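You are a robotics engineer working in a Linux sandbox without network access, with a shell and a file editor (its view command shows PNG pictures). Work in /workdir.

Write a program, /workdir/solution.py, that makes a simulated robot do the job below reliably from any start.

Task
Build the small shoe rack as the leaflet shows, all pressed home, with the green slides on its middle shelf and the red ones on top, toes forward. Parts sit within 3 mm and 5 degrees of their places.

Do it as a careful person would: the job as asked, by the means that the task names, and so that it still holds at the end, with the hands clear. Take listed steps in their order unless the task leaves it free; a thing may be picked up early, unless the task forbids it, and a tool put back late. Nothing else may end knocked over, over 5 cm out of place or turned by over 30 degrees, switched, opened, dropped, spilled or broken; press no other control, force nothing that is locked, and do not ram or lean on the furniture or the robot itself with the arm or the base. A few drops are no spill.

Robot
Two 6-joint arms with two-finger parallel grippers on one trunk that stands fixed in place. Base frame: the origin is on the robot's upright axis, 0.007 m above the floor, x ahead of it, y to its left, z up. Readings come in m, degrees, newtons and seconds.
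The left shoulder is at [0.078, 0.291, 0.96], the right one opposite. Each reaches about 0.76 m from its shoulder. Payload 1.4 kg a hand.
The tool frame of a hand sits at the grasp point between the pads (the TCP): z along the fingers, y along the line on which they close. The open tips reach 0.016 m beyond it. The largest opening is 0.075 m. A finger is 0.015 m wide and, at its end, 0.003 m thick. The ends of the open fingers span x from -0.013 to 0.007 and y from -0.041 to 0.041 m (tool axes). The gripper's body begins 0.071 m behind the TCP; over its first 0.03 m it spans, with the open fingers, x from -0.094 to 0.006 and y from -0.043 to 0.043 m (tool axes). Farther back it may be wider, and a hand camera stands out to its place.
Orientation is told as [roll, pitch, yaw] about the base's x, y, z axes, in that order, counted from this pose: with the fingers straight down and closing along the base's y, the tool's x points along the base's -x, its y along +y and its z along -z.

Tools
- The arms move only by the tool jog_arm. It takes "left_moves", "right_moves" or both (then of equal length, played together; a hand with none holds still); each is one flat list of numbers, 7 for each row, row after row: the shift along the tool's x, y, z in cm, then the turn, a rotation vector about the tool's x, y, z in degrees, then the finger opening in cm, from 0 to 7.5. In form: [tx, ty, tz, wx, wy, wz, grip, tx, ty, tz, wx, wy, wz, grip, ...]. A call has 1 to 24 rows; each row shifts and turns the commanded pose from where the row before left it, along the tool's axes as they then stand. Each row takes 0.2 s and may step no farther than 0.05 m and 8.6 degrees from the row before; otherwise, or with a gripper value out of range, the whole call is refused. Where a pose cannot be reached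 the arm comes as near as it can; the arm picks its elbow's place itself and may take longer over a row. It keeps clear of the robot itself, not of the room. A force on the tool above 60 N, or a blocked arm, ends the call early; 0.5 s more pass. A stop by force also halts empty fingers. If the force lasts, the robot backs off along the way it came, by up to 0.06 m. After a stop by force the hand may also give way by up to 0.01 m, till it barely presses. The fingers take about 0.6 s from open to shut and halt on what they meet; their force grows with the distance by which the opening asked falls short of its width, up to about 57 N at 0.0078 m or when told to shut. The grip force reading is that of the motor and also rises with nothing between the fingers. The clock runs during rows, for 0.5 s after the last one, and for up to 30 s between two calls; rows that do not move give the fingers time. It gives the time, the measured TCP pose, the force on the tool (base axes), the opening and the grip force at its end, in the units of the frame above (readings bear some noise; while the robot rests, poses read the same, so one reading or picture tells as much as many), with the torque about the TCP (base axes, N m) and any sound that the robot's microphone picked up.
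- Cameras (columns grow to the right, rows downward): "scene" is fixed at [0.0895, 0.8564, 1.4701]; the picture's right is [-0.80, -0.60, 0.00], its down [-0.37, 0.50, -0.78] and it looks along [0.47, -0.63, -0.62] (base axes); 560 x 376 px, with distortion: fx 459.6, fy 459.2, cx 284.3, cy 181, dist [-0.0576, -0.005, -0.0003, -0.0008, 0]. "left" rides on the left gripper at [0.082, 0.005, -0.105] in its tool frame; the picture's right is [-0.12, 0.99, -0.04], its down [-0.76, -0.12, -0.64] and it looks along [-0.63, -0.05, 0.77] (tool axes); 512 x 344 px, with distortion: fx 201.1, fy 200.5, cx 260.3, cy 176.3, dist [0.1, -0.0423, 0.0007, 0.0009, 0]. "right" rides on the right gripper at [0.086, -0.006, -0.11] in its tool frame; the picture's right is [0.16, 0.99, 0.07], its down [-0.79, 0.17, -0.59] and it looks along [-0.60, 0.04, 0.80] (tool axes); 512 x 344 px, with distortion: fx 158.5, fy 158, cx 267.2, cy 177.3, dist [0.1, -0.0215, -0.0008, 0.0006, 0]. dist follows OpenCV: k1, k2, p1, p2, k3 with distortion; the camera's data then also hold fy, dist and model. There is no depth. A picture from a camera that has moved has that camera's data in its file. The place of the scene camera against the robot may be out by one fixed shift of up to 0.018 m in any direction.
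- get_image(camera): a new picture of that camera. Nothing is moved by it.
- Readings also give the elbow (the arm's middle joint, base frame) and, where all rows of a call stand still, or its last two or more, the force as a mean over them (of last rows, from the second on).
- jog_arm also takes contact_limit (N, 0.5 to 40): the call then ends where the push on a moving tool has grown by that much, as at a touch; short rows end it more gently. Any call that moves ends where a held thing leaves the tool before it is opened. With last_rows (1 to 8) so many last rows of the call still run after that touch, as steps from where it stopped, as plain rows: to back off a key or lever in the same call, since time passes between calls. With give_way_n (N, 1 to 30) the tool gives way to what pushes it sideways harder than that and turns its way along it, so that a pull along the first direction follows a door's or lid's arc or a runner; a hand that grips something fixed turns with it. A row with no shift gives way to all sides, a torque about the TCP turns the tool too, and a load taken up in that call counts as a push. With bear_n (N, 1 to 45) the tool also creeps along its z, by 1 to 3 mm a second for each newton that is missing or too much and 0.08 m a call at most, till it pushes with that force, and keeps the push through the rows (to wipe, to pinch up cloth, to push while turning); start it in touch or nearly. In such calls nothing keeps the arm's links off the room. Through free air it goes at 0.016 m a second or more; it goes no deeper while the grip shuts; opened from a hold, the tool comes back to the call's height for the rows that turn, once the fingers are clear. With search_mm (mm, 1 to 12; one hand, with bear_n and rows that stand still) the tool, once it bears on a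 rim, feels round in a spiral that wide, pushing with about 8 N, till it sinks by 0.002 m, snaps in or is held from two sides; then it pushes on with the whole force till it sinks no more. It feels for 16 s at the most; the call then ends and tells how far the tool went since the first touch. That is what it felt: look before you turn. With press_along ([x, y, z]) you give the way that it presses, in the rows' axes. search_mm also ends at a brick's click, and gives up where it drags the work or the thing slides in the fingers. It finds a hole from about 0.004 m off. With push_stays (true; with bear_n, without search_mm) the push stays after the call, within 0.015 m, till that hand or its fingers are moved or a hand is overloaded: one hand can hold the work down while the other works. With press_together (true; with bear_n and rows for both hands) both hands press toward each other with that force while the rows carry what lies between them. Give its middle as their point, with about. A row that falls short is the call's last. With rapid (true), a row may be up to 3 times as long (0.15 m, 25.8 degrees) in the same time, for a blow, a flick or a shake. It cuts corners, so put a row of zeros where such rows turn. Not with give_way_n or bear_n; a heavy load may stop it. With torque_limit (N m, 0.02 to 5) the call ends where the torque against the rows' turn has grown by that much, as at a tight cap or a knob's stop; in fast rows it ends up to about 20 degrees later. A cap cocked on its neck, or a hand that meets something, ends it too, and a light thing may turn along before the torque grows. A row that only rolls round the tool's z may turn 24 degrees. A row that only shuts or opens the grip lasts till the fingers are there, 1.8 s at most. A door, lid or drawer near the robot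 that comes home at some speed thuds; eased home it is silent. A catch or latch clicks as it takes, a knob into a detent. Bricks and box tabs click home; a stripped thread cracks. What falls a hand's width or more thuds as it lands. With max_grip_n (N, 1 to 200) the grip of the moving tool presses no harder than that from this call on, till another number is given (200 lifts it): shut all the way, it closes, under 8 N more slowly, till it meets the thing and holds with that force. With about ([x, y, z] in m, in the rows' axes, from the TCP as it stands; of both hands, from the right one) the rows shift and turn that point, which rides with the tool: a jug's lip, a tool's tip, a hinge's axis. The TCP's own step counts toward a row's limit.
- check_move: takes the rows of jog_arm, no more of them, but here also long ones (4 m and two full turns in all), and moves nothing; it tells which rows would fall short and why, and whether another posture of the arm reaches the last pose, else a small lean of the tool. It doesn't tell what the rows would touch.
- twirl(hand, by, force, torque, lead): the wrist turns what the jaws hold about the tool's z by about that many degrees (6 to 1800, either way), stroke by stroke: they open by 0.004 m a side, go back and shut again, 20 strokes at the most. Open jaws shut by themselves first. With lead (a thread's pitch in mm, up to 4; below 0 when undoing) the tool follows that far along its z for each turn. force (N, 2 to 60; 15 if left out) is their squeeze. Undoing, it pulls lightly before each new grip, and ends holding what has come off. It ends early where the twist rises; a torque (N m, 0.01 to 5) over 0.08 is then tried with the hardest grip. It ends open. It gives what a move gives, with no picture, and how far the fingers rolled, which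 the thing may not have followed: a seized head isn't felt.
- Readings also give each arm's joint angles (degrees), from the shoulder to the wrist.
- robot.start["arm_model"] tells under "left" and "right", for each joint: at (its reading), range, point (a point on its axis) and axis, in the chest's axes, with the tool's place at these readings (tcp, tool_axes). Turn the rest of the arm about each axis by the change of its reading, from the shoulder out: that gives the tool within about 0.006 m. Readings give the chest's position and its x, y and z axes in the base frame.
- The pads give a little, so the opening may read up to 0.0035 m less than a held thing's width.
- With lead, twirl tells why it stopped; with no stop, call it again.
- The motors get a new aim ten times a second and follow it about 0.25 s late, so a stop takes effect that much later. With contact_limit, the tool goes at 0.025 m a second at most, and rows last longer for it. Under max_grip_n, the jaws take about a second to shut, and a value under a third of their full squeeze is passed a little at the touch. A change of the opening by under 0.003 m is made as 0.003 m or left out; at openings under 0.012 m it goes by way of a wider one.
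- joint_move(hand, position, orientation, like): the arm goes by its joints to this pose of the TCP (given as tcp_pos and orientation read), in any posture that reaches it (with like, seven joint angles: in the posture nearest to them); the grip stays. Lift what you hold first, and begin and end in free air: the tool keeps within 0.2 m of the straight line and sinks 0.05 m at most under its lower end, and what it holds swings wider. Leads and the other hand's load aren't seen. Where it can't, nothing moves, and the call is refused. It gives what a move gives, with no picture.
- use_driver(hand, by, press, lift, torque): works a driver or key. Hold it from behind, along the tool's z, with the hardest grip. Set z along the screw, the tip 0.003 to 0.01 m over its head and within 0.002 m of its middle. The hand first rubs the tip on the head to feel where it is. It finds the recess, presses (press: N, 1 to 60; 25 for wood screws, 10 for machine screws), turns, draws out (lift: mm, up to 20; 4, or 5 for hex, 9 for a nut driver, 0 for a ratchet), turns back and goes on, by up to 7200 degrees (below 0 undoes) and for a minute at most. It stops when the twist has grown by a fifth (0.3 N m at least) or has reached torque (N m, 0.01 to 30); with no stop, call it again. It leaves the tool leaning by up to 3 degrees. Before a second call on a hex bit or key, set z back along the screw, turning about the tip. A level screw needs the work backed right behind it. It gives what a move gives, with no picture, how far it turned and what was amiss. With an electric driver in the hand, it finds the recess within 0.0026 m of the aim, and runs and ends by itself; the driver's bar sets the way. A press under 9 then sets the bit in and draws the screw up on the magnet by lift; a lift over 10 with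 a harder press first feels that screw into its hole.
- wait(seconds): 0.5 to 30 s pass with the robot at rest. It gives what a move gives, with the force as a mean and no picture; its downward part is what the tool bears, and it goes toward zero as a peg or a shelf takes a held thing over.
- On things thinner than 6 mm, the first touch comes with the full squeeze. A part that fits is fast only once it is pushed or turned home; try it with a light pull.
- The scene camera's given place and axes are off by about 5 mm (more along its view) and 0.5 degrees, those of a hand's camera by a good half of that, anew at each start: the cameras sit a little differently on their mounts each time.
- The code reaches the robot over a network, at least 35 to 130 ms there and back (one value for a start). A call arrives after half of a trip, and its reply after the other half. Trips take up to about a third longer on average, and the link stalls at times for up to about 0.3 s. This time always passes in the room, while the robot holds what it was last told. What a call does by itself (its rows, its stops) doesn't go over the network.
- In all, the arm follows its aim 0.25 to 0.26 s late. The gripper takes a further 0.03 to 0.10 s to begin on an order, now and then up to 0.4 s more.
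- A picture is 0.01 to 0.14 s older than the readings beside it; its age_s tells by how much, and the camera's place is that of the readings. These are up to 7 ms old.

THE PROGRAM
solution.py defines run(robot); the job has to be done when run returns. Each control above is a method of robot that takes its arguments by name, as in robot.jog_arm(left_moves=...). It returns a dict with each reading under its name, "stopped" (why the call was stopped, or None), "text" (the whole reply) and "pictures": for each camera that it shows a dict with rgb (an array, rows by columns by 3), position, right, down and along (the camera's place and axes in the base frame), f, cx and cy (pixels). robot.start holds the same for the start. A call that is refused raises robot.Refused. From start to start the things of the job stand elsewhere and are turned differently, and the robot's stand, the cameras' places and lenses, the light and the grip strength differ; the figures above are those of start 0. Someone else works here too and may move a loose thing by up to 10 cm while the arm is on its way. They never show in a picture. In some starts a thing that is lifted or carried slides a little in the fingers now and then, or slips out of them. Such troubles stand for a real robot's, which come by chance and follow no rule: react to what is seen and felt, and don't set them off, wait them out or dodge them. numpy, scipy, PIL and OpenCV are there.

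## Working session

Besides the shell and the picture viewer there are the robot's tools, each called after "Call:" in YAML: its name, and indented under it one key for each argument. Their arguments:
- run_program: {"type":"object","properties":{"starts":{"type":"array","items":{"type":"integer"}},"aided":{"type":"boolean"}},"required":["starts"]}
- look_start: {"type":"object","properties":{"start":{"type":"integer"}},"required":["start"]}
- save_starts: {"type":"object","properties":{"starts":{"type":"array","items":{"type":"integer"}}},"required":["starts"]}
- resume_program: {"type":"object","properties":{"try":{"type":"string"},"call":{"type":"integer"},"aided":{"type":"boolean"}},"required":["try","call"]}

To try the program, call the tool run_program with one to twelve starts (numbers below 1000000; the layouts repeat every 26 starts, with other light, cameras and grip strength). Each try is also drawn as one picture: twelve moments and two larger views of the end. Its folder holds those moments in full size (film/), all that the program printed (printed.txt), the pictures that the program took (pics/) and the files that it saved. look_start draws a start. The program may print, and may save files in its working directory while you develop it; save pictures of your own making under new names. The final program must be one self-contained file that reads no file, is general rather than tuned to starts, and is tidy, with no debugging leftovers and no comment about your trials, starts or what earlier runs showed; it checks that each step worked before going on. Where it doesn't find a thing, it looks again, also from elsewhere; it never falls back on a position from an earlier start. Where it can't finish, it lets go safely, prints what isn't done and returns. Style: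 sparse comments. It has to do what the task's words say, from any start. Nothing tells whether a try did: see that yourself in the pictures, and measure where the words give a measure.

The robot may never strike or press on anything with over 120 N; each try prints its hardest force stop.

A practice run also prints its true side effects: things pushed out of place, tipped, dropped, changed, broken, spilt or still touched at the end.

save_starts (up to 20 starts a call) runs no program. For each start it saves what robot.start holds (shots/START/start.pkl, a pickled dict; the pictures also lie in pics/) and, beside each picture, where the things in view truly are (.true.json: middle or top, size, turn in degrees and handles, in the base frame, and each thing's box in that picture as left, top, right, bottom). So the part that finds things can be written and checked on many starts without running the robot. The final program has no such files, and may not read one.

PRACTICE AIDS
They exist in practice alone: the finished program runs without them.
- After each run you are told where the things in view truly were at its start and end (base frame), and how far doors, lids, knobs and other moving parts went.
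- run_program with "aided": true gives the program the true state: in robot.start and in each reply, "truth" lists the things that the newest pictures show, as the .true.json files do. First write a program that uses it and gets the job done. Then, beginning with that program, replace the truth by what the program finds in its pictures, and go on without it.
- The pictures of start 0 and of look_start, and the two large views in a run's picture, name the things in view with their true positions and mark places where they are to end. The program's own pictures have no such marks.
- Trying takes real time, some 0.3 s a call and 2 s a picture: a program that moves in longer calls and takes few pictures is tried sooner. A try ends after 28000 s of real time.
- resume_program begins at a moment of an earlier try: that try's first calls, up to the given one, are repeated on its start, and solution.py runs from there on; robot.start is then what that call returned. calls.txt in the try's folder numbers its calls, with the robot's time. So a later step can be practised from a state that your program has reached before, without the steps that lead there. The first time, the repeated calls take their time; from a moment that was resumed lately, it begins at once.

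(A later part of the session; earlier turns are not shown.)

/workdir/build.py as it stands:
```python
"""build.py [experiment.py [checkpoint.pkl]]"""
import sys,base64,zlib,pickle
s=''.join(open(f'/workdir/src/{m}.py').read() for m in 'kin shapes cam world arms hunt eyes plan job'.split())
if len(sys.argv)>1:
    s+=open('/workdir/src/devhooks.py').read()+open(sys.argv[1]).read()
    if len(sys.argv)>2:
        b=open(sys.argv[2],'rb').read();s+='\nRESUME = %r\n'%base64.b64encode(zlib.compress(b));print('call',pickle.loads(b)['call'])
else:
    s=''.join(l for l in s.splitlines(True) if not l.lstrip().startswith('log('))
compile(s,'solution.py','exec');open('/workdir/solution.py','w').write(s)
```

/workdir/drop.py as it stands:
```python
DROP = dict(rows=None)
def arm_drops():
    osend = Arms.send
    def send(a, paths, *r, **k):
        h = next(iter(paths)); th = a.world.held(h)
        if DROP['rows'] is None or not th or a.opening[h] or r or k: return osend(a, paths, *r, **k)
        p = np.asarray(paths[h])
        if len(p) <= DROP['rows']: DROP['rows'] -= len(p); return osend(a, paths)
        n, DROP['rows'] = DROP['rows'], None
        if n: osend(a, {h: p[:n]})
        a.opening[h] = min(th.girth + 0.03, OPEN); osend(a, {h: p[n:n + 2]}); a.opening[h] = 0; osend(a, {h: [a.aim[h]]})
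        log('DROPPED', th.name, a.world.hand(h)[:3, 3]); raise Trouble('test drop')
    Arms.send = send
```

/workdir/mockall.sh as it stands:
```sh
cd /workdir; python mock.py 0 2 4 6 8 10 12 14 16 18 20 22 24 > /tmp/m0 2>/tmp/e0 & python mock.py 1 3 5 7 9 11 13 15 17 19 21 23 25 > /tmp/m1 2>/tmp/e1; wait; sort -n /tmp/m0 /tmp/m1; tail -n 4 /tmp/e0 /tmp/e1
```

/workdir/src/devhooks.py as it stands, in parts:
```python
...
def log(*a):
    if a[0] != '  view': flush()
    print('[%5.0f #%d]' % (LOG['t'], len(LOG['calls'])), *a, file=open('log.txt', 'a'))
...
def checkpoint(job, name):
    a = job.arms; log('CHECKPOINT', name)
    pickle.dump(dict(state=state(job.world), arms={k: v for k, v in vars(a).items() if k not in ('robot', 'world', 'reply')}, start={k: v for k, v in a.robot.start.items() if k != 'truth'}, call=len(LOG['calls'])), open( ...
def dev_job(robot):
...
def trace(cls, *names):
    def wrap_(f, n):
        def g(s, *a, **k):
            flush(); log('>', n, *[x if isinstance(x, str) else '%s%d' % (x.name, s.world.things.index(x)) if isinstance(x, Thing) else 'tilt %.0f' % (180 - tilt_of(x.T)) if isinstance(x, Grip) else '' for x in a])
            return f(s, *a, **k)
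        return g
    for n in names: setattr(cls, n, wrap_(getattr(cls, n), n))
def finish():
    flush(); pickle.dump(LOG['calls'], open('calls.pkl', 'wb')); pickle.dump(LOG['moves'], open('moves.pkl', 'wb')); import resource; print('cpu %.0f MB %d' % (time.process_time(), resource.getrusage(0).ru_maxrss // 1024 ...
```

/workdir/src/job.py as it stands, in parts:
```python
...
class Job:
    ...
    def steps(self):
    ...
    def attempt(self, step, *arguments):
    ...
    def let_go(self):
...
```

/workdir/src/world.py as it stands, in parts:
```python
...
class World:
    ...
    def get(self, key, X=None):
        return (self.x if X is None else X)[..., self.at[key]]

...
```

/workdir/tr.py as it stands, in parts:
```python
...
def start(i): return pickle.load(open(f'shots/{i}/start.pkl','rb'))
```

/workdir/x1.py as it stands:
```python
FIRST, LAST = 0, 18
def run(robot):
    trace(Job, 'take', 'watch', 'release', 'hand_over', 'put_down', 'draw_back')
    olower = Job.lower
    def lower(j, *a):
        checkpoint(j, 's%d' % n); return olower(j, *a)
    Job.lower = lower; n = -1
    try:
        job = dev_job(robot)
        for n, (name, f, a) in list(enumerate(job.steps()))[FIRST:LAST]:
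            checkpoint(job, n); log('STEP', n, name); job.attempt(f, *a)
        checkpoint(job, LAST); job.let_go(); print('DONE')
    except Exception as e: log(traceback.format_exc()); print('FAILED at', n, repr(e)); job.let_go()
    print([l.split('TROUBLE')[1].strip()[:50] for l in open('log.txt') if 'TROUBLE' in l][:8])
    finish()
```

```bash
cd /workdir && sed -i "s/trace(Job, 'take', 'watch', 'release', 'hand_over', 'put_down', 'draw_back')/trace(Job, 'take', 'release', 'hand_over', 'put_down', 'draw_back'); trace(Eyes, 'watch', 'review', 'hunt')/" x1.py && cat mock.py && timeout 570 bash -c 'nohup bash mockall.sh > /tmp/mockall.out 2>&1 &' ; sleep 560; cat /tmp/m0 /tmp/m1
```

```text
"""Kinematic dry run of the planner on the true layouts."""
import os,sys
os.environ['MODS']='kin shapes cam world arms hunt eyes plan job';os.environ['OMP_NUM_THREADS']=os.environ['OPENBLAS_NUM_THREADS']='1'
exec(open('dev.py').read())
def log(*a): pass
def mm(v): return v
pd=mm
def world_from_truth(job,i):
    w=job.world;T=truth(i);s=thing(T,'blue')[0]['size'][0]/.3
    w.x[w.at['size']]=s;w.x[w.at['floor']]=thing(T,'blue')[0]['foot_top_z'][0]
    for sh,c in zip(w.shelves,('blue','cream','pink')):
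        sh.name,sh.colour=c+' shelf',c;t=thing(T,c)[0];w.put(sh,None,pose(rz(t['yaw']),[*t['centre'][:2],w.floor+.03*s]),spread(1,1))
    B=thing(T,'block') or (i<14 and thing(truth(i+26),'block'))
    B=tpose(B[0],0) if B else w.place(w.shelves[0])@w.facing(w.shelves[0])@shift(y=-.168);B[2,3]=w.floor
    w.put(w.block,None,B,spread(1,1))
    L=thing(T,'green')+thing(T,'red')
    if len(L)<4:
        for j in (i+26,i-26):
            if 0<=j<40: L+=[t for t in thing(truth(j),'slide') if min(length(np.subtract(t['centre'],u['centre'])[:2]) for u in L)>.05]
    for sl in w.slides:
        t=next((t for t in L if sl.colour in t['name']),None)
        if t: L.remove(t);w.put(sl,None,pose(rz(t['yaw']),[*t['centre'][:2],w.floor]),spread(1,1))
        else: sl.done=True
    w.mark_out()
    for h in SIDE: w.mask_hand(w.lens[h]);w.q[h]=job.arms.aim[h]=inverse(h,lookout(h,2))[0]
OUT=[];ROWS=[0]
def send(a,paths,**k):
    for h,p in paths.items(): a.aim[h]=a.world.q[h]=np.array(p[-1]);ROWS[0]+=len(p)+2.5
    for h in paths:
        if a.opening[h]>0: a.world.width[h]=a.opening[h]
Arms.send=send;Arms.STICKING=np.zeros(6)
def press(a,P,m):
    a.snaps+=1;f=min(19/np.abs(yielding(h,a.world.q[h],p)).max() for h,p in P.items())*len(P)
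    if f<28: OUT.append('(%dN)'%f)
Arms.press=press
Eyes.look=lambda e,c,t,w=0: {u.root() for u in t}
otake=Job.take
def take(j,hand,th,grip):
    og=j.arms.grip
    def g(h,o,f=0): og(h,o);j.world.width[h]=o or grip.width-.001
    j.arms.grip=g
    try: otake(j,hand,th,grip)
    finally: del j.arms.grip
    H=j.world.hand(hand);OUT.append('%s%d'%(hand[0],(180-tilt_of(H))*(1 if H[2,0]<.01 else -1)))
Job.take=take
def dry(i):
    job=Job(type('R',(),dict(start=start(i))));world_from_truth(job,i);OUT.clear();ROWS[0]=0;t=time.time()
    for name,f,a in job.steps():
        job.arms.snaps=0
        for k in range(2):
            try: f(*a);break
            except Trouble as e: OUT.append('<%s>'%e)
            except IndexError: OUT.append('<none>');break
        else: break
        OUT.append('|' if 'tube' not in name else '')
    print(i,' '.join(filter(None,OUT)),'%.0fs sim %.0fs cpu'%(ROWS[0]*.2,time.time()-t),flush=True)
    return job
if __name__=='__main__':
    for i in map(int,sys.argv[1:]): dry(i)
0 r41 l29 r17 l11 r45 | l40 | l14 l25 | r53 (25N) l42 r35 l24 | | l14 r89 | r14 l56 | r32 l44 | | | 493s sim 54s cpu
2 l47 r41 l17 r11 l14 r90 | r48 | r0 r37 | l78 (27N) r65 l36 r29 | | r14 l90 | l14 l60 | l24 r56 | | | 527s sim 66s cpu
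4 l47 r47 r17 l17 r14 l90 | r24 r45 | l14 l40 | l78 r71 (26N) r41 l36 | | l14 r89 | l48 l72 | r0 l60 | | | 535s sim 62s cpu
6 l23 r29 l11 r11 l17 | l14 l25 | r32 l37 | l30 r29 l24 r29 | | r14 l89 | l48 | r-20 l40 | | | 493s sim 68s cpu
8 l35 r11 l11 r11 r41 | l32 | r32 | l47 r30 l29 r36 | | l14 r89 | l44 | r0 r49 | | | 442s sim 40s cpu
10 l41 l30 l17 l11 l41 | l24 | r14 l36 | l60 l30 r29 l24 | | r14 l89 | r14 l49 | l14 l41 | | | 488s sim 59s cpu
12 r29 l29 r11 l11 l14 r89 | r14 r33 | r46 r14 r25 | r53 l42 r29 r47 | | r14 l90 | l14 r48 | l0 r44 | | | 547s sim 67s cpu
14 r41 r29 r17 r11 r0 | l14 r32 | r36 r25 | r72 (27N) r48 r42 r36 | | l14 r89 | r48 | l14 r44 | | | 515s sim 53s cpu
16 l35 r17 l11 r11 l-12 | l32 | r24 | l60 r35 l30 r23 | | r44 | l48 | r48 | | | 414s sim 36s cpu
1 l53 (27N) r29 l23 r17 l14 r90 | l14 l37 | r24 r52 | l71 (25N) r41 l42 r29 | | r14 l89 | l52 | r0 l52 | | | 502s sim 44s cpu
3 l47 l29 l24 l11 l41 | l24 l33 | r24 l14 | l72 l42 l42 l30 | | r14 l89 | r14 l48 | l0 l45 | | | 519s sim 64s cpu
5 l41 r23 l17 r11 l41 | r36 | l32 r36 | l72 r41 l36 r23 | | r14 l89 | l14 l56 | r0 r48 | | | 488s sim 50s cpu
7 r41 l29 r11 r23 l44 | r14 r33 | l32 r33 | r59 l48 r29 r35 | | r14 l89 | l14 r48 | r39 r45 | | | 531s sim 82s cpu
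9 l29 r23 l11 r11 r41 | r24 l32 | r-20 r33 | l47 r30 l23 l47 | | l14 r89 | l14 l41 | l32 l49 | | | 512s sim 58s cpu
11 l17 r17 l11 r11 l26 | l32 | l14 l25 | l48 r35 l24 r23 | | r14 l89 | r0 r45 | r32 l49 | | | 496s sim 69s cpu
13 l41 r35 l11 r11 l36 | l14 l33 | l36 l41 | l78 r41 l36 r29 | | r14 l89 | r14 l52 | r24 l60 | | | 525s sim 71s cpu
15 l41 l29 l18 l11 l44 | l24 | r14 l24 | l53 (26N) l41 l36 l24 | | l14 r89 | r24 l44 | l24 l37 | | | 500s sim 57s cpu
17 l23 l17 l11 l11 l-6 | l14 | r14 l14 | l42 l30 l30 l42 | | r14 l89 | l14 l37 | r24 l40 | | | 503s sim 60s cpu
```

```bash
cd /workdir && cat > x5_tail.py <<'EOF'
FIRST, LAST = 0, 18
def run(robot):
    trace(Job, 'take', 'release', 'hand_over', 'put_down', 'draw_back'); trace(Eyes, 'watch', 'review', 'hunt')
    rng = np.random.default_rng(int(abs(robot.start['left_tcp_pos'][1]) * 1e4)); n = -1
    drops = {int(rng.choice([0, 1, 2, 3, 7, 8, 9, 10])): int(rng.integers(5, 18)), int(rng.choice([5, 6, 14, 15])): int(rng.integers(5, 18))}
    try:
        job = dev_job(robot); arm_drops(); print(drops)
        for n, (name, f, a) in list(enumerate(job.steps()))[FIRST:LAST]:
            DROP['rows'] = drops.get(n)
            checkpoint(job, n); log('STEP', n, name); job.attempt(f, *a)
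        checkpoint(job, LAST); job.let_go(); print('DONE')
    except Exception as e: log(traceback.format_exc()); print('FAILED at', n, repr(e)); job.let_go()
    print([l.split('TROUBLE')[1].strip()[:50] for l in open('log.txt') if 'TROUBLE' in l][:12])
    finish()
EOF
cat drop.py x5_tail.py > x5.py; sleep 240; cat /tmp/mockall.out | tail -n 14; cat lg.sh
```

```text
# lg.sh run from to [v]
if [ -z "$4" ]; then F="  view"; else F=XXXX; fi
awk -v a=$2 -v b=$3 '{t=substr($0,2,5)+0} t>=a && t<=b' runs/$1/log.txt | grep -v "CHECKPOINT\|$F" | grep -v "view [0-9]* [a-z]* *$" | cut -c1-150
```

```bash
sleep 20; cat /tmp/mockall.out | tail -n 12; cd /workdir && python build.py x5.py
```

```text
17 l23 l17 l11 l11 l-6 | l14 | r14 l14 | l42 l30 l30 l42 | | r14 l89 | l14 l37 | r24 l40 | | | 503s sim 60s cpu
18 r35 l29 r17 l11 l-6 | l14 l33 | r14 l24 | r41 l48 r29 l30 | | r14 l89 | l48 | r14 l48 | | | 499s sim 70s cpu
19 r41 r17 l17 r11 r-17 | r25 | r0 r15 | r59 (27N) r29 r41 r23 | | r14 l90 | l14 r48 | l32 r48 | | | 520s sim 63s cpu
20 r59 r41 r23 r11 r14 l90 | r36 | l14 r32 | r72 (25N) r72 r48 r30 | | l14 r89 | l24 r48 | r46 | | | 518s sim 45s cpu
21 l29 l17 l11 l11 l17 | l14 | r24 l15 | l48 l24 r29 l24 | | r14 l89 | r14 l48 | l24 l41 | | | 496s sim 52s cpu
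22 l29 l18 l11 l11 l32 | l14 | r24 l14 | l42 l23 l30 l48 | | r14 l89 | r14 l44 | l24 l37 | | | 502s sim 58s cpu
23 l59 (27N) l36 l29 l11 l14 r90 | r14 r48 | r24 l25 | r65 l66 r35 l30 | | r14 l89 | l52 | l48 | | | 495s sim 42s cpu
24 l35 l35 l11 l11 l-3 | l14 l25 | r0 l24 | l54 l36 r35 l30 | | r14 l89 | l14 l45 | r14 l40 | | | 503s sim 68s cpu
25 l29 r29 l11 l11 r41 | l24 | l32 l25 | l47 r60 l35 l29 | | l14 r89 | r14 l48 | r14 l44 | | | 505s sim 121s cpu
==> /tmp/e0 <==

==> /tmp/e1 <==
```

Call:
run_program:
  starts: [2,14,17,19,21,24]
  aided: true

```text
start 2: the program ran to its end; ended at 1400 s after 999 calls; force stops 0; side effects: none; picture: runs/041_start2/film.png
truly, at the start (base frame, m): small blue shelf middle [0.568, -0.034, 0.763], turned -93.0 degrees; small green slide middle [0.398, -0.421, 0.775], turned 7.0 degrees; small green slide middle [0.559, -0.445, 0.775], turned -161.0 degrees; small red slide middle [0.461, 0.385, 0.775], turned -139.0 degrees; small red slide middle [0.592, 0.37, 0.775], turned 12.0 degrees; small cream shelf middle [0.484, 0.224, 0.763], turned 4.0 degrees; small pink shelf middle [0.446, -0.292, 0.758], turned -180.0 degrees; short tube middle [0.421, -0.15, 0.822], turned -12.0 degrees; short tube middle [0.37, -0.15, 0.822], turned 81.0 degrees; short tube middle [0.422, -0.075, 0.822], turned -69.0 degrees; short tube middle [0.37, -0.074, 0.822], turned -57.0 degrees; short tube middle [0.423, 0.001, 0.822], turned -10.0 degrees; short tube middle [0.371, 0.001, 0.822], turned 33.0 degrees; short tube middle [0.424, 0.076, 0.822], turned -135.0 degrees; short tube middle [0.372, 0.077, 0.822], turned -146.0 degrees
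truly, at the end (base frame, m): small blue shelf middle [0.565, -0.033, 0.763], turned -93.0 degrees; small green slide middle [0.562, -0.092, 0.947], turned 177.0 degrees; small green slide middle [0.57, 0.027, 0.947], turned 177.0 degrees; small red slide middle [0.568, 0.026, 1.087], turned 177.0 degrees; small red slide middle [0.562, -0.091, 1.087], turned 178.0 degrees; small cream shelf middle [0.565, -0.033, 0.904], turned -93.0 degrees; small pink shelf middle [0.565, -0.033, 1.044], turned -93.0 degrees; short tube middle [0.625, -0.185, 0.976], turned -28.0 degrees; short tube middle [0.64, 0.112, 0.976], turned 75.0 degrees; short tube middle [0.49, -0.178, 0.976], turned -146.0 degrees; short tube middle [0.489, -0.177, 0.835], turned -168.0 degrees; short tube middle [0.505, 0.119, 0.976], turned 66.0 degrees; short tube middle [0.625, -0.185, 0.835], turned -30.0 degrees; short tube middle [0.641, 0.112, 0.835], turned -32.0 degrees; short tube middle [0.506, 0.119, 0.835], turned -59.0 degrees; tube block middle [0.392, -0.013, 0.761], turned 85.0 degrees
{3: 17, 15: 8}
DONE
['test drop', "the tube isn't in its socket", "the tube isn't in its socket", 'the green slide lies off its place', 'test drop']
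cpu 198 MB 511

start 14: the program ran to its end; ended at 1319 s after 914 calls; force stops 0; side effects: none; picture: runs/041_start14/film.png
truly, at the start (base frame, m): small blue shelf middle [0.536, -0.182, 0.772], turned -91.0 degrees; small green slide middle [0.58, -0.578, 0.783], turned -20.0 degrees; small green slide middle [0.591, 0.212, 0.783], turned -174.0 degrees; small red slide middle [0.403, 0.236, 0.783], turned 169.0 degrees; small red slide middle [0.402, -0.574, 0.783], turned 170.0 degrees; small cream shelf middle [0.477, -0.439, 0.772], turned -1.0 degrees; small pink shelf middle [0.48, 0.083, 0.772], turned 177.0 degrees; short tube middle [0.403, -0.294, 0.83], turned 143.0 degrees; short tube middle [0.352, -0.293, 0.83], turned -86.0 degrees; short tube middle [0.403, -0.219, 0.83], turned 77.0 degrees; short tube middle [0.352, -0.219, 0.83], turned 82.0 degrees; short tube middle [0.403, -0.144, 0.83], turned -158.0 degrees; short tube middle [0.352, -0.144, 0.83], turned 32.0 degrees; short tube middle [0.403, -0.069, 0.83], turned -9.0 degrees; short tube middle [0.352, -0.069, 0.83], turned 22.0 degrees; tube block middle [0.377, -0.181, 0.77], turned 90.0 degrees
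truly, at the end (base frame, m): small blue shelf middle [0.533, -0.182, 0.772], turned -90.0 degrees; small green slide middle [0.534, -0.24, 0.954], turned 180.0 degrees; small green slide middle [0.535, -0.121, 0.954], turned 180.0 degrees; small red slide middle [0.533, -0.242, 1.093], turned 180.0 degrees; small red slide middle [0.535, -0.121, 1.093], turned 179.0 degrees; small cream shelf middle [0.533, -0.182, 0.911], turned -90.0 degrees; small pink shelf middle [0.533, -0.182, 1.05], turned 90.0 degrees; short tube middle [0.599, -0.329, 0.843], turned 146.0 degrees; short tube middle [0.602, -0.035, 0.843], turned -86.0 degrees; short tube middle [0.467, -0.034, 0.843], turned 47.0 degrees; short tube middle [0.465, -0.328, 0.843], turned 114.0 degrees; short tube middle [0.599, -0.329, 0.982], turned -175.0 degrees; short tube middle [0.602, -0.035, 0.982], turned 31.0 degrees; short tube middle [0.465, -0.328, 0.982], turned 14.0 degrees; short tube middle [0.467, -0.034, 0.982], turned -8.0 degrees; tube block middle [0.383, -0.18, 0.77], turned 91.0 degrees
{10: 16, 6: 15}
DONE
['test drop', 'test drop', 'the red slide lies off its place']
cpu 221 MB 595

start 17: the program ran to its end; ended at 1010 s after 757 calls; force stops 0; side effects: none; picture: runs/041_start17/film.png
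truly, at the start (base frame, m): small blue shelf middle [0.442, 0.171, 0.763], turned -93.0 degrees; small green slide middle [0.314, -0.231, 0.773], turned 20.0 degrees; small green slide middle [0.282, 0.541, 0.773], turned 179.0 degrees; small red slide middle [0.428, 0.553, 0.773], turned -13.0 degrees; small red slide middle [0.482, -0.228, 0.773], turned 14.0 degrees; small cream shelf middle [0.345, 0.412, 0.763], turned -174.0 degrees; small pink shelf middle [0.401, -0.082, 0.763], turned 176.0 degrees; short tube middle [0.238, 0.259, 0.818], turned 30.0 degrees; short tube middle [0.286, 0.265, 0.818], turned 14.0 degrees; short tube middle [0.246, 0.188, 0.818], turned -166.0 degrees; short tube middle [0.295, 0.194, 0.818], turned 21.0 degrees; short tube middle [0.255, 0.117, 0.818], turned -161.0 degrees; short tube middle [0.303, 0.123, 0.818], turned 109.0 degrees; short tube middle [0.263, 0.046, 0.818], turned -103.0 degrees; short tube middle [0.312, 0.052, 0.818], turned -156.0 degrees; tube block middle [0.275, 0.155, 0.761], turned -83.0 degrees
truly, at the end (base frame, m): small blue shelf middle [0.44, 0.248, 0.841], turned -67.0 degrees; small green slide middle [0.627, 0.276, 0.771], turned -66.0 degrees; small green slide middle [0.571, 0.166, 0.767], turned -90.0 degrees; small red slide middle [0.428, 0.553, 0.773], turned -13.0 degrees; small red slide middle [0.482, -0.228, 0.773], turned 14.0 degrees; small cream shelf middle [0.562, 0.3, 0.841], turned -67.0 degrees; small pink shelf middle [0.401, -0.082, 0.763], turned 176.0 degrees; short tube middle [0.451, 0.396, 0.759], turned 113.0 degrees; short tube middle [0.559, 0.138, 0.796], turned -67.0 degrees; short tube middle [0.445, 0.411, 0.887], turned -67.0 degrees; short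 tube middle [0.553, 0.153, 0.923], turned -68.0 degrees; short tube middle [0.676, 0.205, 0.922], turned -67.0 degrees; short tube middle [0.574, 0.447, 0.759], turned 112.0 degrees; short tube middle [0.682, 0.19, 0.795], turned -67.0 degrees; short tube middle [0.304, 0.44, 0.756], turned 5.0 degrees; tube block middle [0.278, 0.154, 0.761], turned -83.0 degrees
{10: 16, 15: 6}
FAILED at 10 Trouble("the cream shelf isn't seen where it should be")
['test drop', "the cream shelf isn't seen where it should be", "the cream shelf isn't seen where it should be", "the cream shelf isn't seen where it should be", "the cream shelf isn't seen where it should be", "the cream shelf isn't seen where it should be", "the cream shelf isn't seen where it should be"]
cpu 211 MB 555

start 19: the program ran to its end; ended at 1290 s after 907 calls; force stops 0; side effects: none; picture: runs/041_start19/film.png
truly, at the start (base frame, m): small blue shelf middle [0.501, -0.133, 0.758], turned -105.0 degrees; small green slide middle [0.405, -0.533, 0.768], turned -120.0 degrees; small green slide middle [0.264, -0.487, 0.768], turned -34.0 degrees; small red slide middle [0.496, 0.271, 0.768], turned 175.0 degrees; small red slide middle [0.658, 0.224, 0.768], turned -176.0 degrees; small cream shelf middle [0.517, 0.129, 0.758], turned 159.0 degrees; small pink shelf middle [0.397, -0.373, 0.758], turned -10.0 degrees; short tube middle [0.363, -0.205, 0.812], turned -92.0 degrees; short tube middle [0.315, -0.197, 0.812], turned 66.0 degrees; short tube middle [0.375, -0.135, 0.812], turned -11.0 degrees; short tube middle [0.327, -0.127, 0.812], turned -71.0 degrees; short tube middle [0.387, -0.066, 0.812], turned -65.0 degrees; short tube middle [0.339, -0.058, 0.812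], turned 97.0 degrees; short tube middle [0.399, 0.003, 0.812], turned -34.0 degrees; short tube middle [0.351, 0.011, 0.812], turned -8.0 degrees; tube block middle [0.357, -0.097, 0.756], turned 80.0 degrees
truly, at the end (base frame, m): small blue shelf middle [0.5, -0.133, 0.758], turned -106.0 degrees; small green slide middle [0.515, -0.079, 0.929], turned 164.0 degrees; small green slide middle [0.487, -0.187, 0.929], turned 163.0 degrees; small red slide middle [0.515, -0.078, 1.06], turned 163.0 degrees; small red slide middle [0.485, -0.186, 1.06], turned 164.0 degrees; small cream shelf middle [0.5, -0.133, 0.889], turned 74.0 degrees; small pink shelf middle [0.5, -0.133, 1.019], turned 74.0 degrees; short tube middle [0.478, 0.018, 0.956], turned -39.0 degrees; short tube middle [0.6, -0.017, 0.956], turned 45.0 degrees; short tube middle [0.523, -0.283, 0.956], turned -2.0 degrees; short tube middle [0.401, -0.248, 0.825], turned -77.0 degrees; short tube middle [0.401, -0.248, 0.956], turned -102.0 degrees; short tube middle [0.523, -0.283, 0.825], turned -44.0 degrees; short tube middle [0.599, -0.017, 0.825], turned -101.0 degrees; short tube middle [0.478, 0.018, 0.825], turned 106.0 degrees; tube block middle [0.36, -0.096, 0.756], turned 81.0 degrees
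{10: 9, 15: 15}
DONE
['the green slide lies off its place', 'test drop', 'test drop']
cpu 167 MB 569

start 21: the program ran to its end; ended at 1113 s after 839 calls; force stops 0; side effects: none; picture: runs/041_start21/film.png
truly, at the start (base frame, m): small blue shelf middle [0.434, 0.135, 0.758], turned -74.0 degrees; small green slide middle [0.187, 0.508, 0.769], turned -180.0 degrees; small green slide middle [0.562, -0.217, 0.769], turned 17.0 degrees; small red slide middle [0.385, -0.266, 0.769], turned 2.0 degrees; small red slide middle [0.364, 0.524, 0.769], turned 7.0 degrees; small cream shelf middle [0.327, 0.383, 0.758], turned 8.0 degrees; small pink shelf middle [0.438, -0.117, 0.758], turned -166.0 degrees; short tube middle [0.322, -0.005, 0.814], turned 11.0 degrees; short tube middle [0.274, -0.016, 0.814], turned 59.0 degrees; short tube middle [0.306, 0.065, 0.814], turned -100.0 degrees; short tube middle [0.258, 0.054, 0.814], turned -168.0 degrees; short tube middle [0.29, 0.135, 0.814], turned 118.0 degrees; short tube middle [0.242, 0.124, 0.814], turned 68.0 degrees; short tube middle [0.274, 0.205, 0.814], turned 158.0 degrees; short tube middle [0.226, 0.194, 0.814], turned -108.0 degrees; tube block middle [0.274, 0.095, 0.756], turned 103.0 degrees
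truly, at the end (base frame, m): small blue shelf middle [0.433, 0.136, 0.758], turned -74.0 degrees; small green slide middle [0.448, 0.083, 0.934], turned -163.0 degrees; small green slide middle [0.417, 0.192, 0.934], turned -164.0 degrees; small red slide middle [0.448, 0.082, 1.067], turned -164.0 degrees; small red slide middle [0.415, 0.192, 1.067], turned -164.0 degrees; small cream shelf middle [0.433, 0.136, 0.892], turned -74.0 degrees; small pink shelf middle [0.433, 0.136, 1.026], turned -74.0 degrees; short tube middle [0.41, -0.018, 0.961], turned 63.0 degrees; short tube middle [0.455, 0.29, 0.961], turned -21.0 degrees; short tube middle [0.534, 0.018, 0.961], turned -136.0 degrees; short tube middle [0.41, -0.017, 0.827], turned 30.0 degrees; short tube middle [0.332, 0.255, 0.827], turned 11.0 degrees; short tube middle [0.534, 0.018, 0.827], turned -139.0 degrees; short tube middle [0.456, 0.29, 0.827], turned 17.0 degrees
{9: 13, 14: 11}
DONE
['test drop', "the red slide isn't seen where it should be", 'test drop']
cpu 172 MB 617

start 24: the program ran to its end; ended at 1120 s after 801 calls; force stops 0; side effects: none; picture: runs/041_start24/film.png
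truly, at the start (base frame, m): small blue shelf middle [0.468, 0.116, 0.775], turned 83.0 degrees; small green slide middle [0.282, -0.264, 0.785], turned 6.0 degrees; small green slide middle [0.5, 0.516, 0.785], turned 5.0 degrees; small red slide middle [0.43, -0.271, 0.785], turned -169.0 degrees; small red slide middle [0.35, 0.515, 0.785], turned 41.0 degrees; small cream shelf middle [0.418, 0.379, 0.775], turned -172.0 degrees; small pink shelf middle [0.374, -0.127, 0.775], turned 173.0 degrees; short tube middle [0.298, 0.015, 0.83], turned 97.0 degrees; short tube middle [0.251, 0.026, 0.83], turned -1.0 degrees; short tube middle [0.313, 0.085, 0.83], turned 145.0 degrees; short tube middle [0.265, 0.095, 0.83], turned -171.0 degrees; short tube middle [0.328, 0.155, 0.83], turned 40.0 degrees; short tube middle [0.28, 0.165, 0.83], turned -22.0 degrees; short tube middle [0.343, 0.225, 0.83], turned 35.0 degrees; short tube middle [0.295, 0.235, 0.83], turned 155.0 degrees; tube block middle [0.297, 0.125, 0.773], turned 78.0 degrees
truly, at the end (base frame, m): small blue shelf middle [0.466, 0.117, 0.775], turned 84.0 degrees; small green slide middle [0.474, 0.173, 0.948], turned 174.0 degrees; small green slide middle [0.459, 0.06, 0.948], turned 173.0 degrees; small red slide middle [0.472, 0.173, 1.081], turned 174.0 degrees; small red slide middle [0.459, 0.061, 1.081], turned 174.0 degrees; small cream shelf middle [0.466, 0.117, 0.907], turned -96.0 degrees; small pink shelf middle [0.466, 0.117, 1.04], turned -96.0 degrees; short tube middle [0.387, -0.016, 0.975], turned 43.0 degrees; short tube middle [0.418, 0.263, 0.975], turned 94.0 degrees; short tube middle [0.545, 0.249, 0.975], turned -134.0 degrees; short tube middle [0.514, -0.03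, 0.975], turned -150.0 degrees; short tube middle [0.387, -0.016, 0.843], turned -29.0 degrees; short tube middle [0.418, 0.263, 0.843], turned -1.0 degrees; short tube middle [0.545, 0.249, 0.843], turned 116.0 degrees; short tube middle [0.514, -0.03, 0.843], turned -125.0 degrees; tube block middle [0.299, 0.124, 0.773], turned 78.0 degrees
{3: 14, 14: 15}
DONE
['test drop', 'the red slide has moved', 'test drop']
cpu 179 MB 402
```

```bash
cd /workdir && grep -n "DROPPED" runs/041_start17/log.txt; t=$(grep DROPPED runs/041_start17/log.txt | head -1 | cut -c2-6); bash lg.sh 041_start17 $((t-30)) $((t+45)) v | cut -c1-170
```

```text
392:[  629 #486] DROPPED tube [0.3724 0.307  1.0511]
[  600 #465] > release left
[  604 #468] STEP 10 a tube on the cream shelf
[  608 #469] > take left tube15 tilt 48
[  611 #472]   view 226 left pi1(343,1.00,0.5) BL3(103,0.87,0.4) tu15(73,0.83,0.4)
[  611 #472]   view 227 scene bl2(319,0.94,0.3) cr0(211,0.98,0.2) pi1(211,1.00,0.3) BL3(216,0.96,0.5) tu15(32,0.84,0.3)
[  613 #475]   view 228 left bl2(103,0.92,0.3) pi1(324,0.99,0.3) BL3(129,0.95,0.4) tu15(90,0.95,0.2)
[  613 #475]   view 229 scene bl2(316,0.94,0.1) cr0(207,0.97,0.1) pi1(165,1.00,0.1) BL3(201,0.99,0.4)
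[  616 #478]   view 230 left bl2(154,0.92,0.2) pi1(251,0.97,0.4) BL3(147,0.97,0.2) tu15(94,0.94,0.4)
[  616 #478]   view 231 scene bl2(321,0.94,0.1) cr0(209,0.98,0.2) pi1(100,1.00,0.2) BL3(190,0.98,0.3)
[  616 #478] grip miss [ 4.  -0.6  0. ] [ 0.04  0.48 -0.28] nudge 0.0 40.0
[  619 #480] width 0.0154 0.016351005892688005
[  624 #483]   view 232 left bl2(318,0.97,0.2) cr0(197,0.96,0.6) pi1(211,1.00,0.6) tu15(85,0.94,1.8)
[  624 #483] slip [-1.5 -0.1  0. ] [-0.1  -0.94  0.13]
[  628 #484] ROBOT None ['heard: thud']
[  629 #486] DROPPED tube [0.3724 0.307  1.0511]
[  629 #486] TROUBLE test drop
[  629 #486] > draw_back
[  629 #486] > release left
[  634 #490] > review
[  637 #494]   view 233 scene pi1(324,1.00,0.0) bl2(299,0.87,0.1) cr0(130,0.97,0.3) BL3(196,1.00,0.2) gr4(39,0.83,0.3) gr5(53,0.73,0.4) re6(89,0.97,0.
[  637 #494]   view 234 left pi1(249,1.00,0.5) cr0(188,0.97,1.2) bl2(205,0.83,0.3) BL3(110,1.00,0.4) gr4(100,0.78,0.3) gr5(64,0.70,0.4) re6(41,0.98,0.
[  637 #494]   view 235 right pi1(547,0.98,0.8) bl2(210,0.91,0.3) cr0(67,0.85,0.6) gr4(50,0.89,0.7) re6(96,0.83,0.4)
[  643 #499]   view 236 scene pi1(306,0.99,0.2) cr0(202,0.94,0.3) bl2(291,0.85,0.1) BL3(195,0.99,0.2) gr4(116,0.89,0.3) gr5(100,0.78,0.4) re6(85,0.93,
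[  643 #499]   view 237 left pi1(301,0.99,0.3) cr0(173,0.78,0.5) gr4(102,0.84,0.6) gr5(84,0.99,1.1) re6(64,0.96,0.3)
[  643 #499]   view 238 right pi1(253,1.00,0.6) bl2(228,0.84,0.4) cr0(129,0.86,0.8) gr4(76,0.78,0.5) gr5(65,0.80,0.8) re7(45,1.00,0.5)
[  650 #505]   view 239 scene pi1(306,1.00,0.1) bl2(285,0.83,0.1) cr0(185,0.93,0.2) BL3(196,1.00,0.2) gr4(87,0.94,0.1) gr5(100,0.78,0.1) re6(75,0.94,0
[  650 #505]   view 240 left pi1(297,1.00,0.4) cr0(213,0.92,0.5) bl2(203,0.86,0.3) BL3(123,1.00,1.2) gr4(53,0.73,0.5) gr5(94,0.86,0.5) re6(107,0.88,0.
[  650 #505]   view 241 right pi1(475,1.00,1.1) bl2(93,0.88,0.6) re6(119,0.94,0.4)
[  650 #507]   view 242 scene pi1(304,1.00,0.1) cr0(185,0.93,0.1) bl2(286,0.84,0.1) BL3(195,0.99,0.2) gr4(83,0.90,0.1) gr5(100,0.78,0.1) re6(77,0.95,0
[  650 #507]   view 243 left pi1(301,1.00,0.2) cr0(211,0.92,0.2) bl2(199,0.84,0.1) BL3(123,1.00,0.5) gr4(54,0.74,0.3) gr5(96,0.88,0.2) re6(106,0.88,0.
[  650 #507]   view 244 right pi1(475,1.00,0.2) bl2(90,0.86,0.2) re6(119,0.94,0.2)
[  655 #512]   view 245 scene pi1(271,1.00,0.1) bl2(125,0.84,0.1) BL3(166,1.00,0.1) re6(86,0.93,0.1) re7(120,0.98,0.3)
[  655 #512]   view 246 left pi1(369,0.99,0.6) bl2(256,0.88,0.6) cr0(80,0.99,0.3) BL3(204,1.00,0.3) gr4(51,0.84,0.2) re6(55,0.83,0.1) re7(60,0.97,0.3)
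[  655 #512]   view 247 right pi1(475,1.00,0.2) bl2(89,0.85,0.5) re6(118,0.93,0.3)
[  655 #514]   view 248 scene pi1(276,1.00,0.0) bl2(136,0.88,0.1) BL3(167,1.00,0.1) re6(86,0.93,0.1) re7(120,0.98,0.2)
[  655 #514]   view 249 left pi1(360,0.98,0.1) bl2(251,0.87,0.1) cr0(80,0.99,0.2) BL3(204,1.00,0.1) gr4(53,0.87,0.2) re6(53,0.80,0.2) re7(60,0.97,0.2)
[  655 #514]   view 250 right pi1(475,1.00,0.1) bl2(94,0.90,0.3) re6(119,0.94,0.3)
[  655 #514] > hunt tube15 
[  655 #514] hunt 0.4423192111200106 [0.3689 0.2345 0.7885] 90.11395906318738
[  655 #514] > watch left  
[  673 #516]   view 251 left bl2(244,0.94,0.8)
```

View /workdir/runs/041_start17/film.png

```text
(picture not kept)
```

```bash
cd /workdir && bash lg.sh 041_start17 673 740 v | cut -c1-140; cat sheet.py | head -20
```

```text
[  673 #516]   view 251 left bl2(244,0.94,0.8)
[  676 #517] > watch right  
[  681 #519]   view 252 right bl2(314,0.87,1.9)
[  689 #519] ROBOT None ['the right forearm leant on something, up to 42 N', 'hardest press of base, trunk or arm so far: 38 N']
[  689 #520] hunt 0.4614555260694258 [0.3675 0.2355 0.7882] 90.79920682594283
[  705 #520] ROBOT None ['the right forearm leant on something, up to 40 N', 'hardest press of base, trunk or arm so far: 38 N']
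[  705 #521] > take left tube15 tilt 48
[  708 #521] ROBOT None ['hardest press of base, trunk or arm so far: 38 N']
[  708 #524]   view 253 left bl2(459,0.90,1.3) cr0(84,0.93,0.8) pi1(298,0.99,0.7) tu15(111,0.99,0.5)
[  708 #524]   view 254 scene bl2(212,0.92,0.1) cr0(113,0.97,0.4) pi1(239,1.00,0.1) tu15(87,0.72,0.6)
[  711 #524] ROBOT None ['hardest press of base, trunk or arm so far: 38 N']
[  711 #527]   view 255 left bl2(144,0.82,0.8) !pi1(52,0.58,0.4) tu15(66,0.92,1.2)
[  711 #527]   view 256 scene bl2(115,0.91,0.1) cr0(134,0.98,0.2) tu15(49,0.91,0.4)
[  714 #527] ROBOT None ['hardest press of base, trunk or arm so far: 38 N']
[  714 #530]   view 257 left !bl2(52,0.59,0.8) pi1(83,0.89,0.5) !tu15(17,0.37,0.8) !tu15(16,0.35,0.5) tu15(38,0.95,1.3)
[  714 #530]   view 258 scene !bl2(34,0.27,0.2) !cr0(54,0.31,0.2)
[  714 #530] grip miss [ 4.4 -6.4  1.3] [-1.23  0.33 -1.07] nudge 0.0 40.0
[  717 #530] ROBOT None ['hardest press of base, trunk or arm so far: 38 N']
[  718 #531] ROBOT None ['hardest press of base, trunk or arm so far: 38 N']
[  718 #532] width 0.0152 0.016352094785220494
[  722 #532] ROBOT None ['hardest press of base, trunk or arm so far: 38 N']
[  724 #533] ROBOT None ['hardest press of base, trunk or arm so far: 38 N']
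[  724 #535]   view 259 left !bl2(86,0.16,0.4) !cr0(30,0.24,1.1) pi1(349,0.92,0.8)
[  724 #535] slip [-0. -0.  0.] [ 0. -0.  0.]
[  727 #535] ROBOT None ['hardest press of base, trunk or arm so far: 38 N']
[  727 #537]   view 260 left !bl2(11,0.05,0.3) !cr0(22,0.12,0.9)
[  727 #537] slip [-0. -0.  0.] [ 0. -0.  0.]
[  730 #537] ROBOT None ['hardest press of base, trunk or arm so far: 38 N']
[  730 #539]   view 261 left !cr0(45,0.21,0.9) pi1(238,1.00,0.5)
[  730 #539] slip [-0. -0.  0.] [ 0.   -0.01 -0.  ]
[  730 #539] > watch right  
[  735 #539] ROBOT None ['hardest press of base, trunk or arm so far: 38 N']
[  735 #543]   view 262 right !bl2(31,0.06,0.4) !cr0(38,0.14,2.1) !cr0(33,0.12,2.1) !cr0(40,0.14,1.7) !cr0(59,0.21,1.3) tu15(98,0.89,1.9)
[  735 #543]   view 263 left !cr0(36,0.17,0.4) pi1(235,1.00,0.4) !cr0(35,0.16,0.3) !cr0(48,0.22,1.5) !cr0(53,0.24,0.8)
[  735 #543]   view 264 scene !bl2(22,0.06,0.0) !cr0(17,0.18,0.2) pi1(158,1.00,0.2) !cr0(17,0.18,0.3) !cr0(22,0.24,0.4) !cr0(38,0.24,2.5)
[  735 #543] TROUBLE the cream shelf isn't seen where it should be
[  735 #543] > draw_back
[  738 #543] ROBOT None ['hardest press of base, trunk or arm so far: 38 N']
[  739 #544] ROBOT None ['hardest press of base, trunk or arm so far: 38 N']
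[  739 #545] > review
[  739 #548]   view 265 scene pi1(156,1.00,0.1) !cr0(19,0.21,0.4) !bl2(20,0.06,0.2) !cr0(19,0.21,0.4) !bl2(26,0.08,0.5) S:bl2=False BL3(181,
[  739 #548]   view 266 left pi1(231,1.00,1.0) !cr0(41,0.19,1.3) !cr0(40,0.19,1.6) BL3(159,0.80,0.3) !gr4(1,0.01,0.1) !gr5(6,0.05,1.6) re6(9
[  739 #548]   view 267 right !cr0(41,0.15,1.7) !bl2(42,0.08,0.3) !cr0(43,0.15,1.7) !bl2(34,0.06,1.0) S:bl2=False !gr4(0,0.00,0.0) !gr5(7,0.
import sys,cv2,numpy as np,glob
ims=[];cols=2;W=800
for a in sys.argv[1:]:
    if a.startswith('c='): cols=int(a[2:]);W=1600//cols
    elif 'start' in a: d='runs/'+a
    else: ims.append(cv2.imread('%s/o%03d.jpg'%(d,int(a))))
ims=[cv2.resize(i,(W,W*344//512),interpolation=cv2.INTER_AREA) for i in ims];ims+=[ims[0]*0]*(-len(ims)%cols)
cv2.imwrite('v/a.png',np.vstack([np.hstack(ims[i:i+cols]) for i in range(0,len(ims),cols)]))
```

```bash
cd /workdir && grep -l "leant\|hardest press" runs/*/log.txt; grep -h "ROBOT" runs/03*/log.txt runs/04*/log.txt | sed 's/^[^R]*ROBOT//; s/[0-9.]\+/N/g' | sort | uniq -c | sort -rn | head -20; python sheet.py c=3 041_start17 252 253 254 255 256 257 258 259 260; cat off.py
```

```text
runs/032_start70/log.txt
runs/041_start17/log.txt
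runs/041_start21/log.txt
    457  None ['heard: snap']
     76  None ['hardest press of base, trunk or arm so far: N N']
     12  None ['heard: thud']
      8  None ["right hand out of reach, approached as far as the arm can: row N (row N: the arm would meet the robot's body; short by N m and N degrees)"]
      7  None ['the right upper arm leant on something, up to N N']
      4  refused it found no way there; nothing moved
      3  None ['the right forearm leant on something, up to N N']
      2  stopped in row N (right hand): the force on the tool passed its limit at N N (the readings are from after the stop); the commanded pose is now the measured one []
      2  None ['the right forearm leant on something, up to N N', 'hardest press of base, trunk or arm so far: N N']
      1  stopped in row N (right hand): the held thing left the tool; the commanded pose is now the measured one []
      1  stopped in row N (right hand): the force on the tool passed its limit at N N (the readings are from after the stop) (hand on the robot's body); the commanded pose is now the measured one []
      1  stopped in row N (right hand): the arm was blocked (hand on something outside); the commanded pose is now the measured one []
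      1  stopped in row N (left hand): the held thing left the tool; the commanded pose is now the measured one []
      1  stopped in row N (left hand): the held thing left the tool; the commanded pose is now the measured one ['heard: thud']
      1  None ['heard: thud, thud, thud']
"""Offline replay helpers."""
import os,sys
os.environ['MODS']='kin shapes cam world arms hunt eyes plan job devhooks';os.environ['OMP_NUM_THREADS']=os.environ['OPENBLAS_NUM_THREADS']='1'
exec(open('/workdir/dev.py').read())
def log(*a): print(*a)
def job_of(run):
    F=sorted(glob.glob(f'runs/{run}/c[0-9s]*.pkl'));c=pickle.load(open(F[0],'rb')) if F else dict(start=start(int(run.split('start')[1])))
    j=Job(type('R',(),dict(start=c['start'])))
    for h in SIDE: j.world.mask_hand(j.world.lens[h])
    return j
def at_view(j,run,n):
    d=pickle.load(open(f'runs/{run}/v{n:03d}.pkl','rb'));set_state(j.world,d['state']);v=j.world.view(d['cam'],d['pic']);v.truth=d['truth'];return v
def overlay(w,v,things=None,k=2,fits=()):
    im=cv2.resize(v.rgb,None,fx=k,fy=k,interpolation=cv2.INTER_CUBIC)
    for t in (w.known() if things is None else things):
        T=scaled(inv(w.camera(v.camera))@w.place(t),1/w.size);uv,ok=v.project(apply(T,t.shape.edges(inv(T)[:3,3])[:,:3]))
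        for u in uv[ok]: cv2.circle(im,tuple(int(a) for a in (u+.5)*k),0 if k<3 else 1,(255,0,255),-1)
    for f in fits:
        if f and f.count:
            for u,m in zip(f.uv,f.met): cv2.circle(im,tuple(int(a) for a in (u+.5)*k),1,(0,255,0) if m else (255,0,0),-1)
    cv2.drawContours(im,[c*k for c in cv2.findContours(v.mask,cv2.RETR_LIST,cv2.CHAIN_APPROX_SIMPLE)[0]],-1,(255,255,0))
    return im if v.camera=='scene' else im[::-1,::-1]
def crop(w,v,th,size=400,extra=None,fit=None):
    T=scaled(inv(w.camera(v.camera))@w.place(th),1/w.size);uv,ok=v.project(apply(T,th.shape.edges(inv(T)[:3,3])[:,:3]))
    c=((uv.min(0)+uv.max(0))/2);r=np.ptp(uv,axis=0).max()*.62;k=size/2/r
    im=cv2.warpAffine(v.rgb,np.array([[k,0,size/2-k*c[0]],[0,k,size/2-k*c[1]]]),(size,size),flags=cv2.INTER_CUBIC)
    im=np.uint8(255*(im/255)**.7)
    if fit is None:
        for u in uv[ok]: cv2.circle(im,tuple(int(round(a)) for a in (u-c)*k+size/2),1,(255,0,255),-1)
    elif fit and fit.count:
        for u,m in zip(fit.uv,fit.met): cv2.circle(im,tuple(int(round(a)) for a in (u-c)*k+size/2),1,(0,0,255) if m else (255,0,255),-1)
    return im if v.camera=='scene' else im[::-1,::-1]
def tile(ims,c=4):
    ims=list(ims)+[ims[0]*0]*(-len(ims)%c);cv2.imwrite('v/a.png',np.vstack([np.hstack(ims[i:i+c]) for i in range(0,len(ims),c)])[...,::-1])
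def tour_view(j,d):
    set_state(j.world,d['state']);v=j.world.view(d['cam'],d['pic']);v.truth=d['truth'];return v
```

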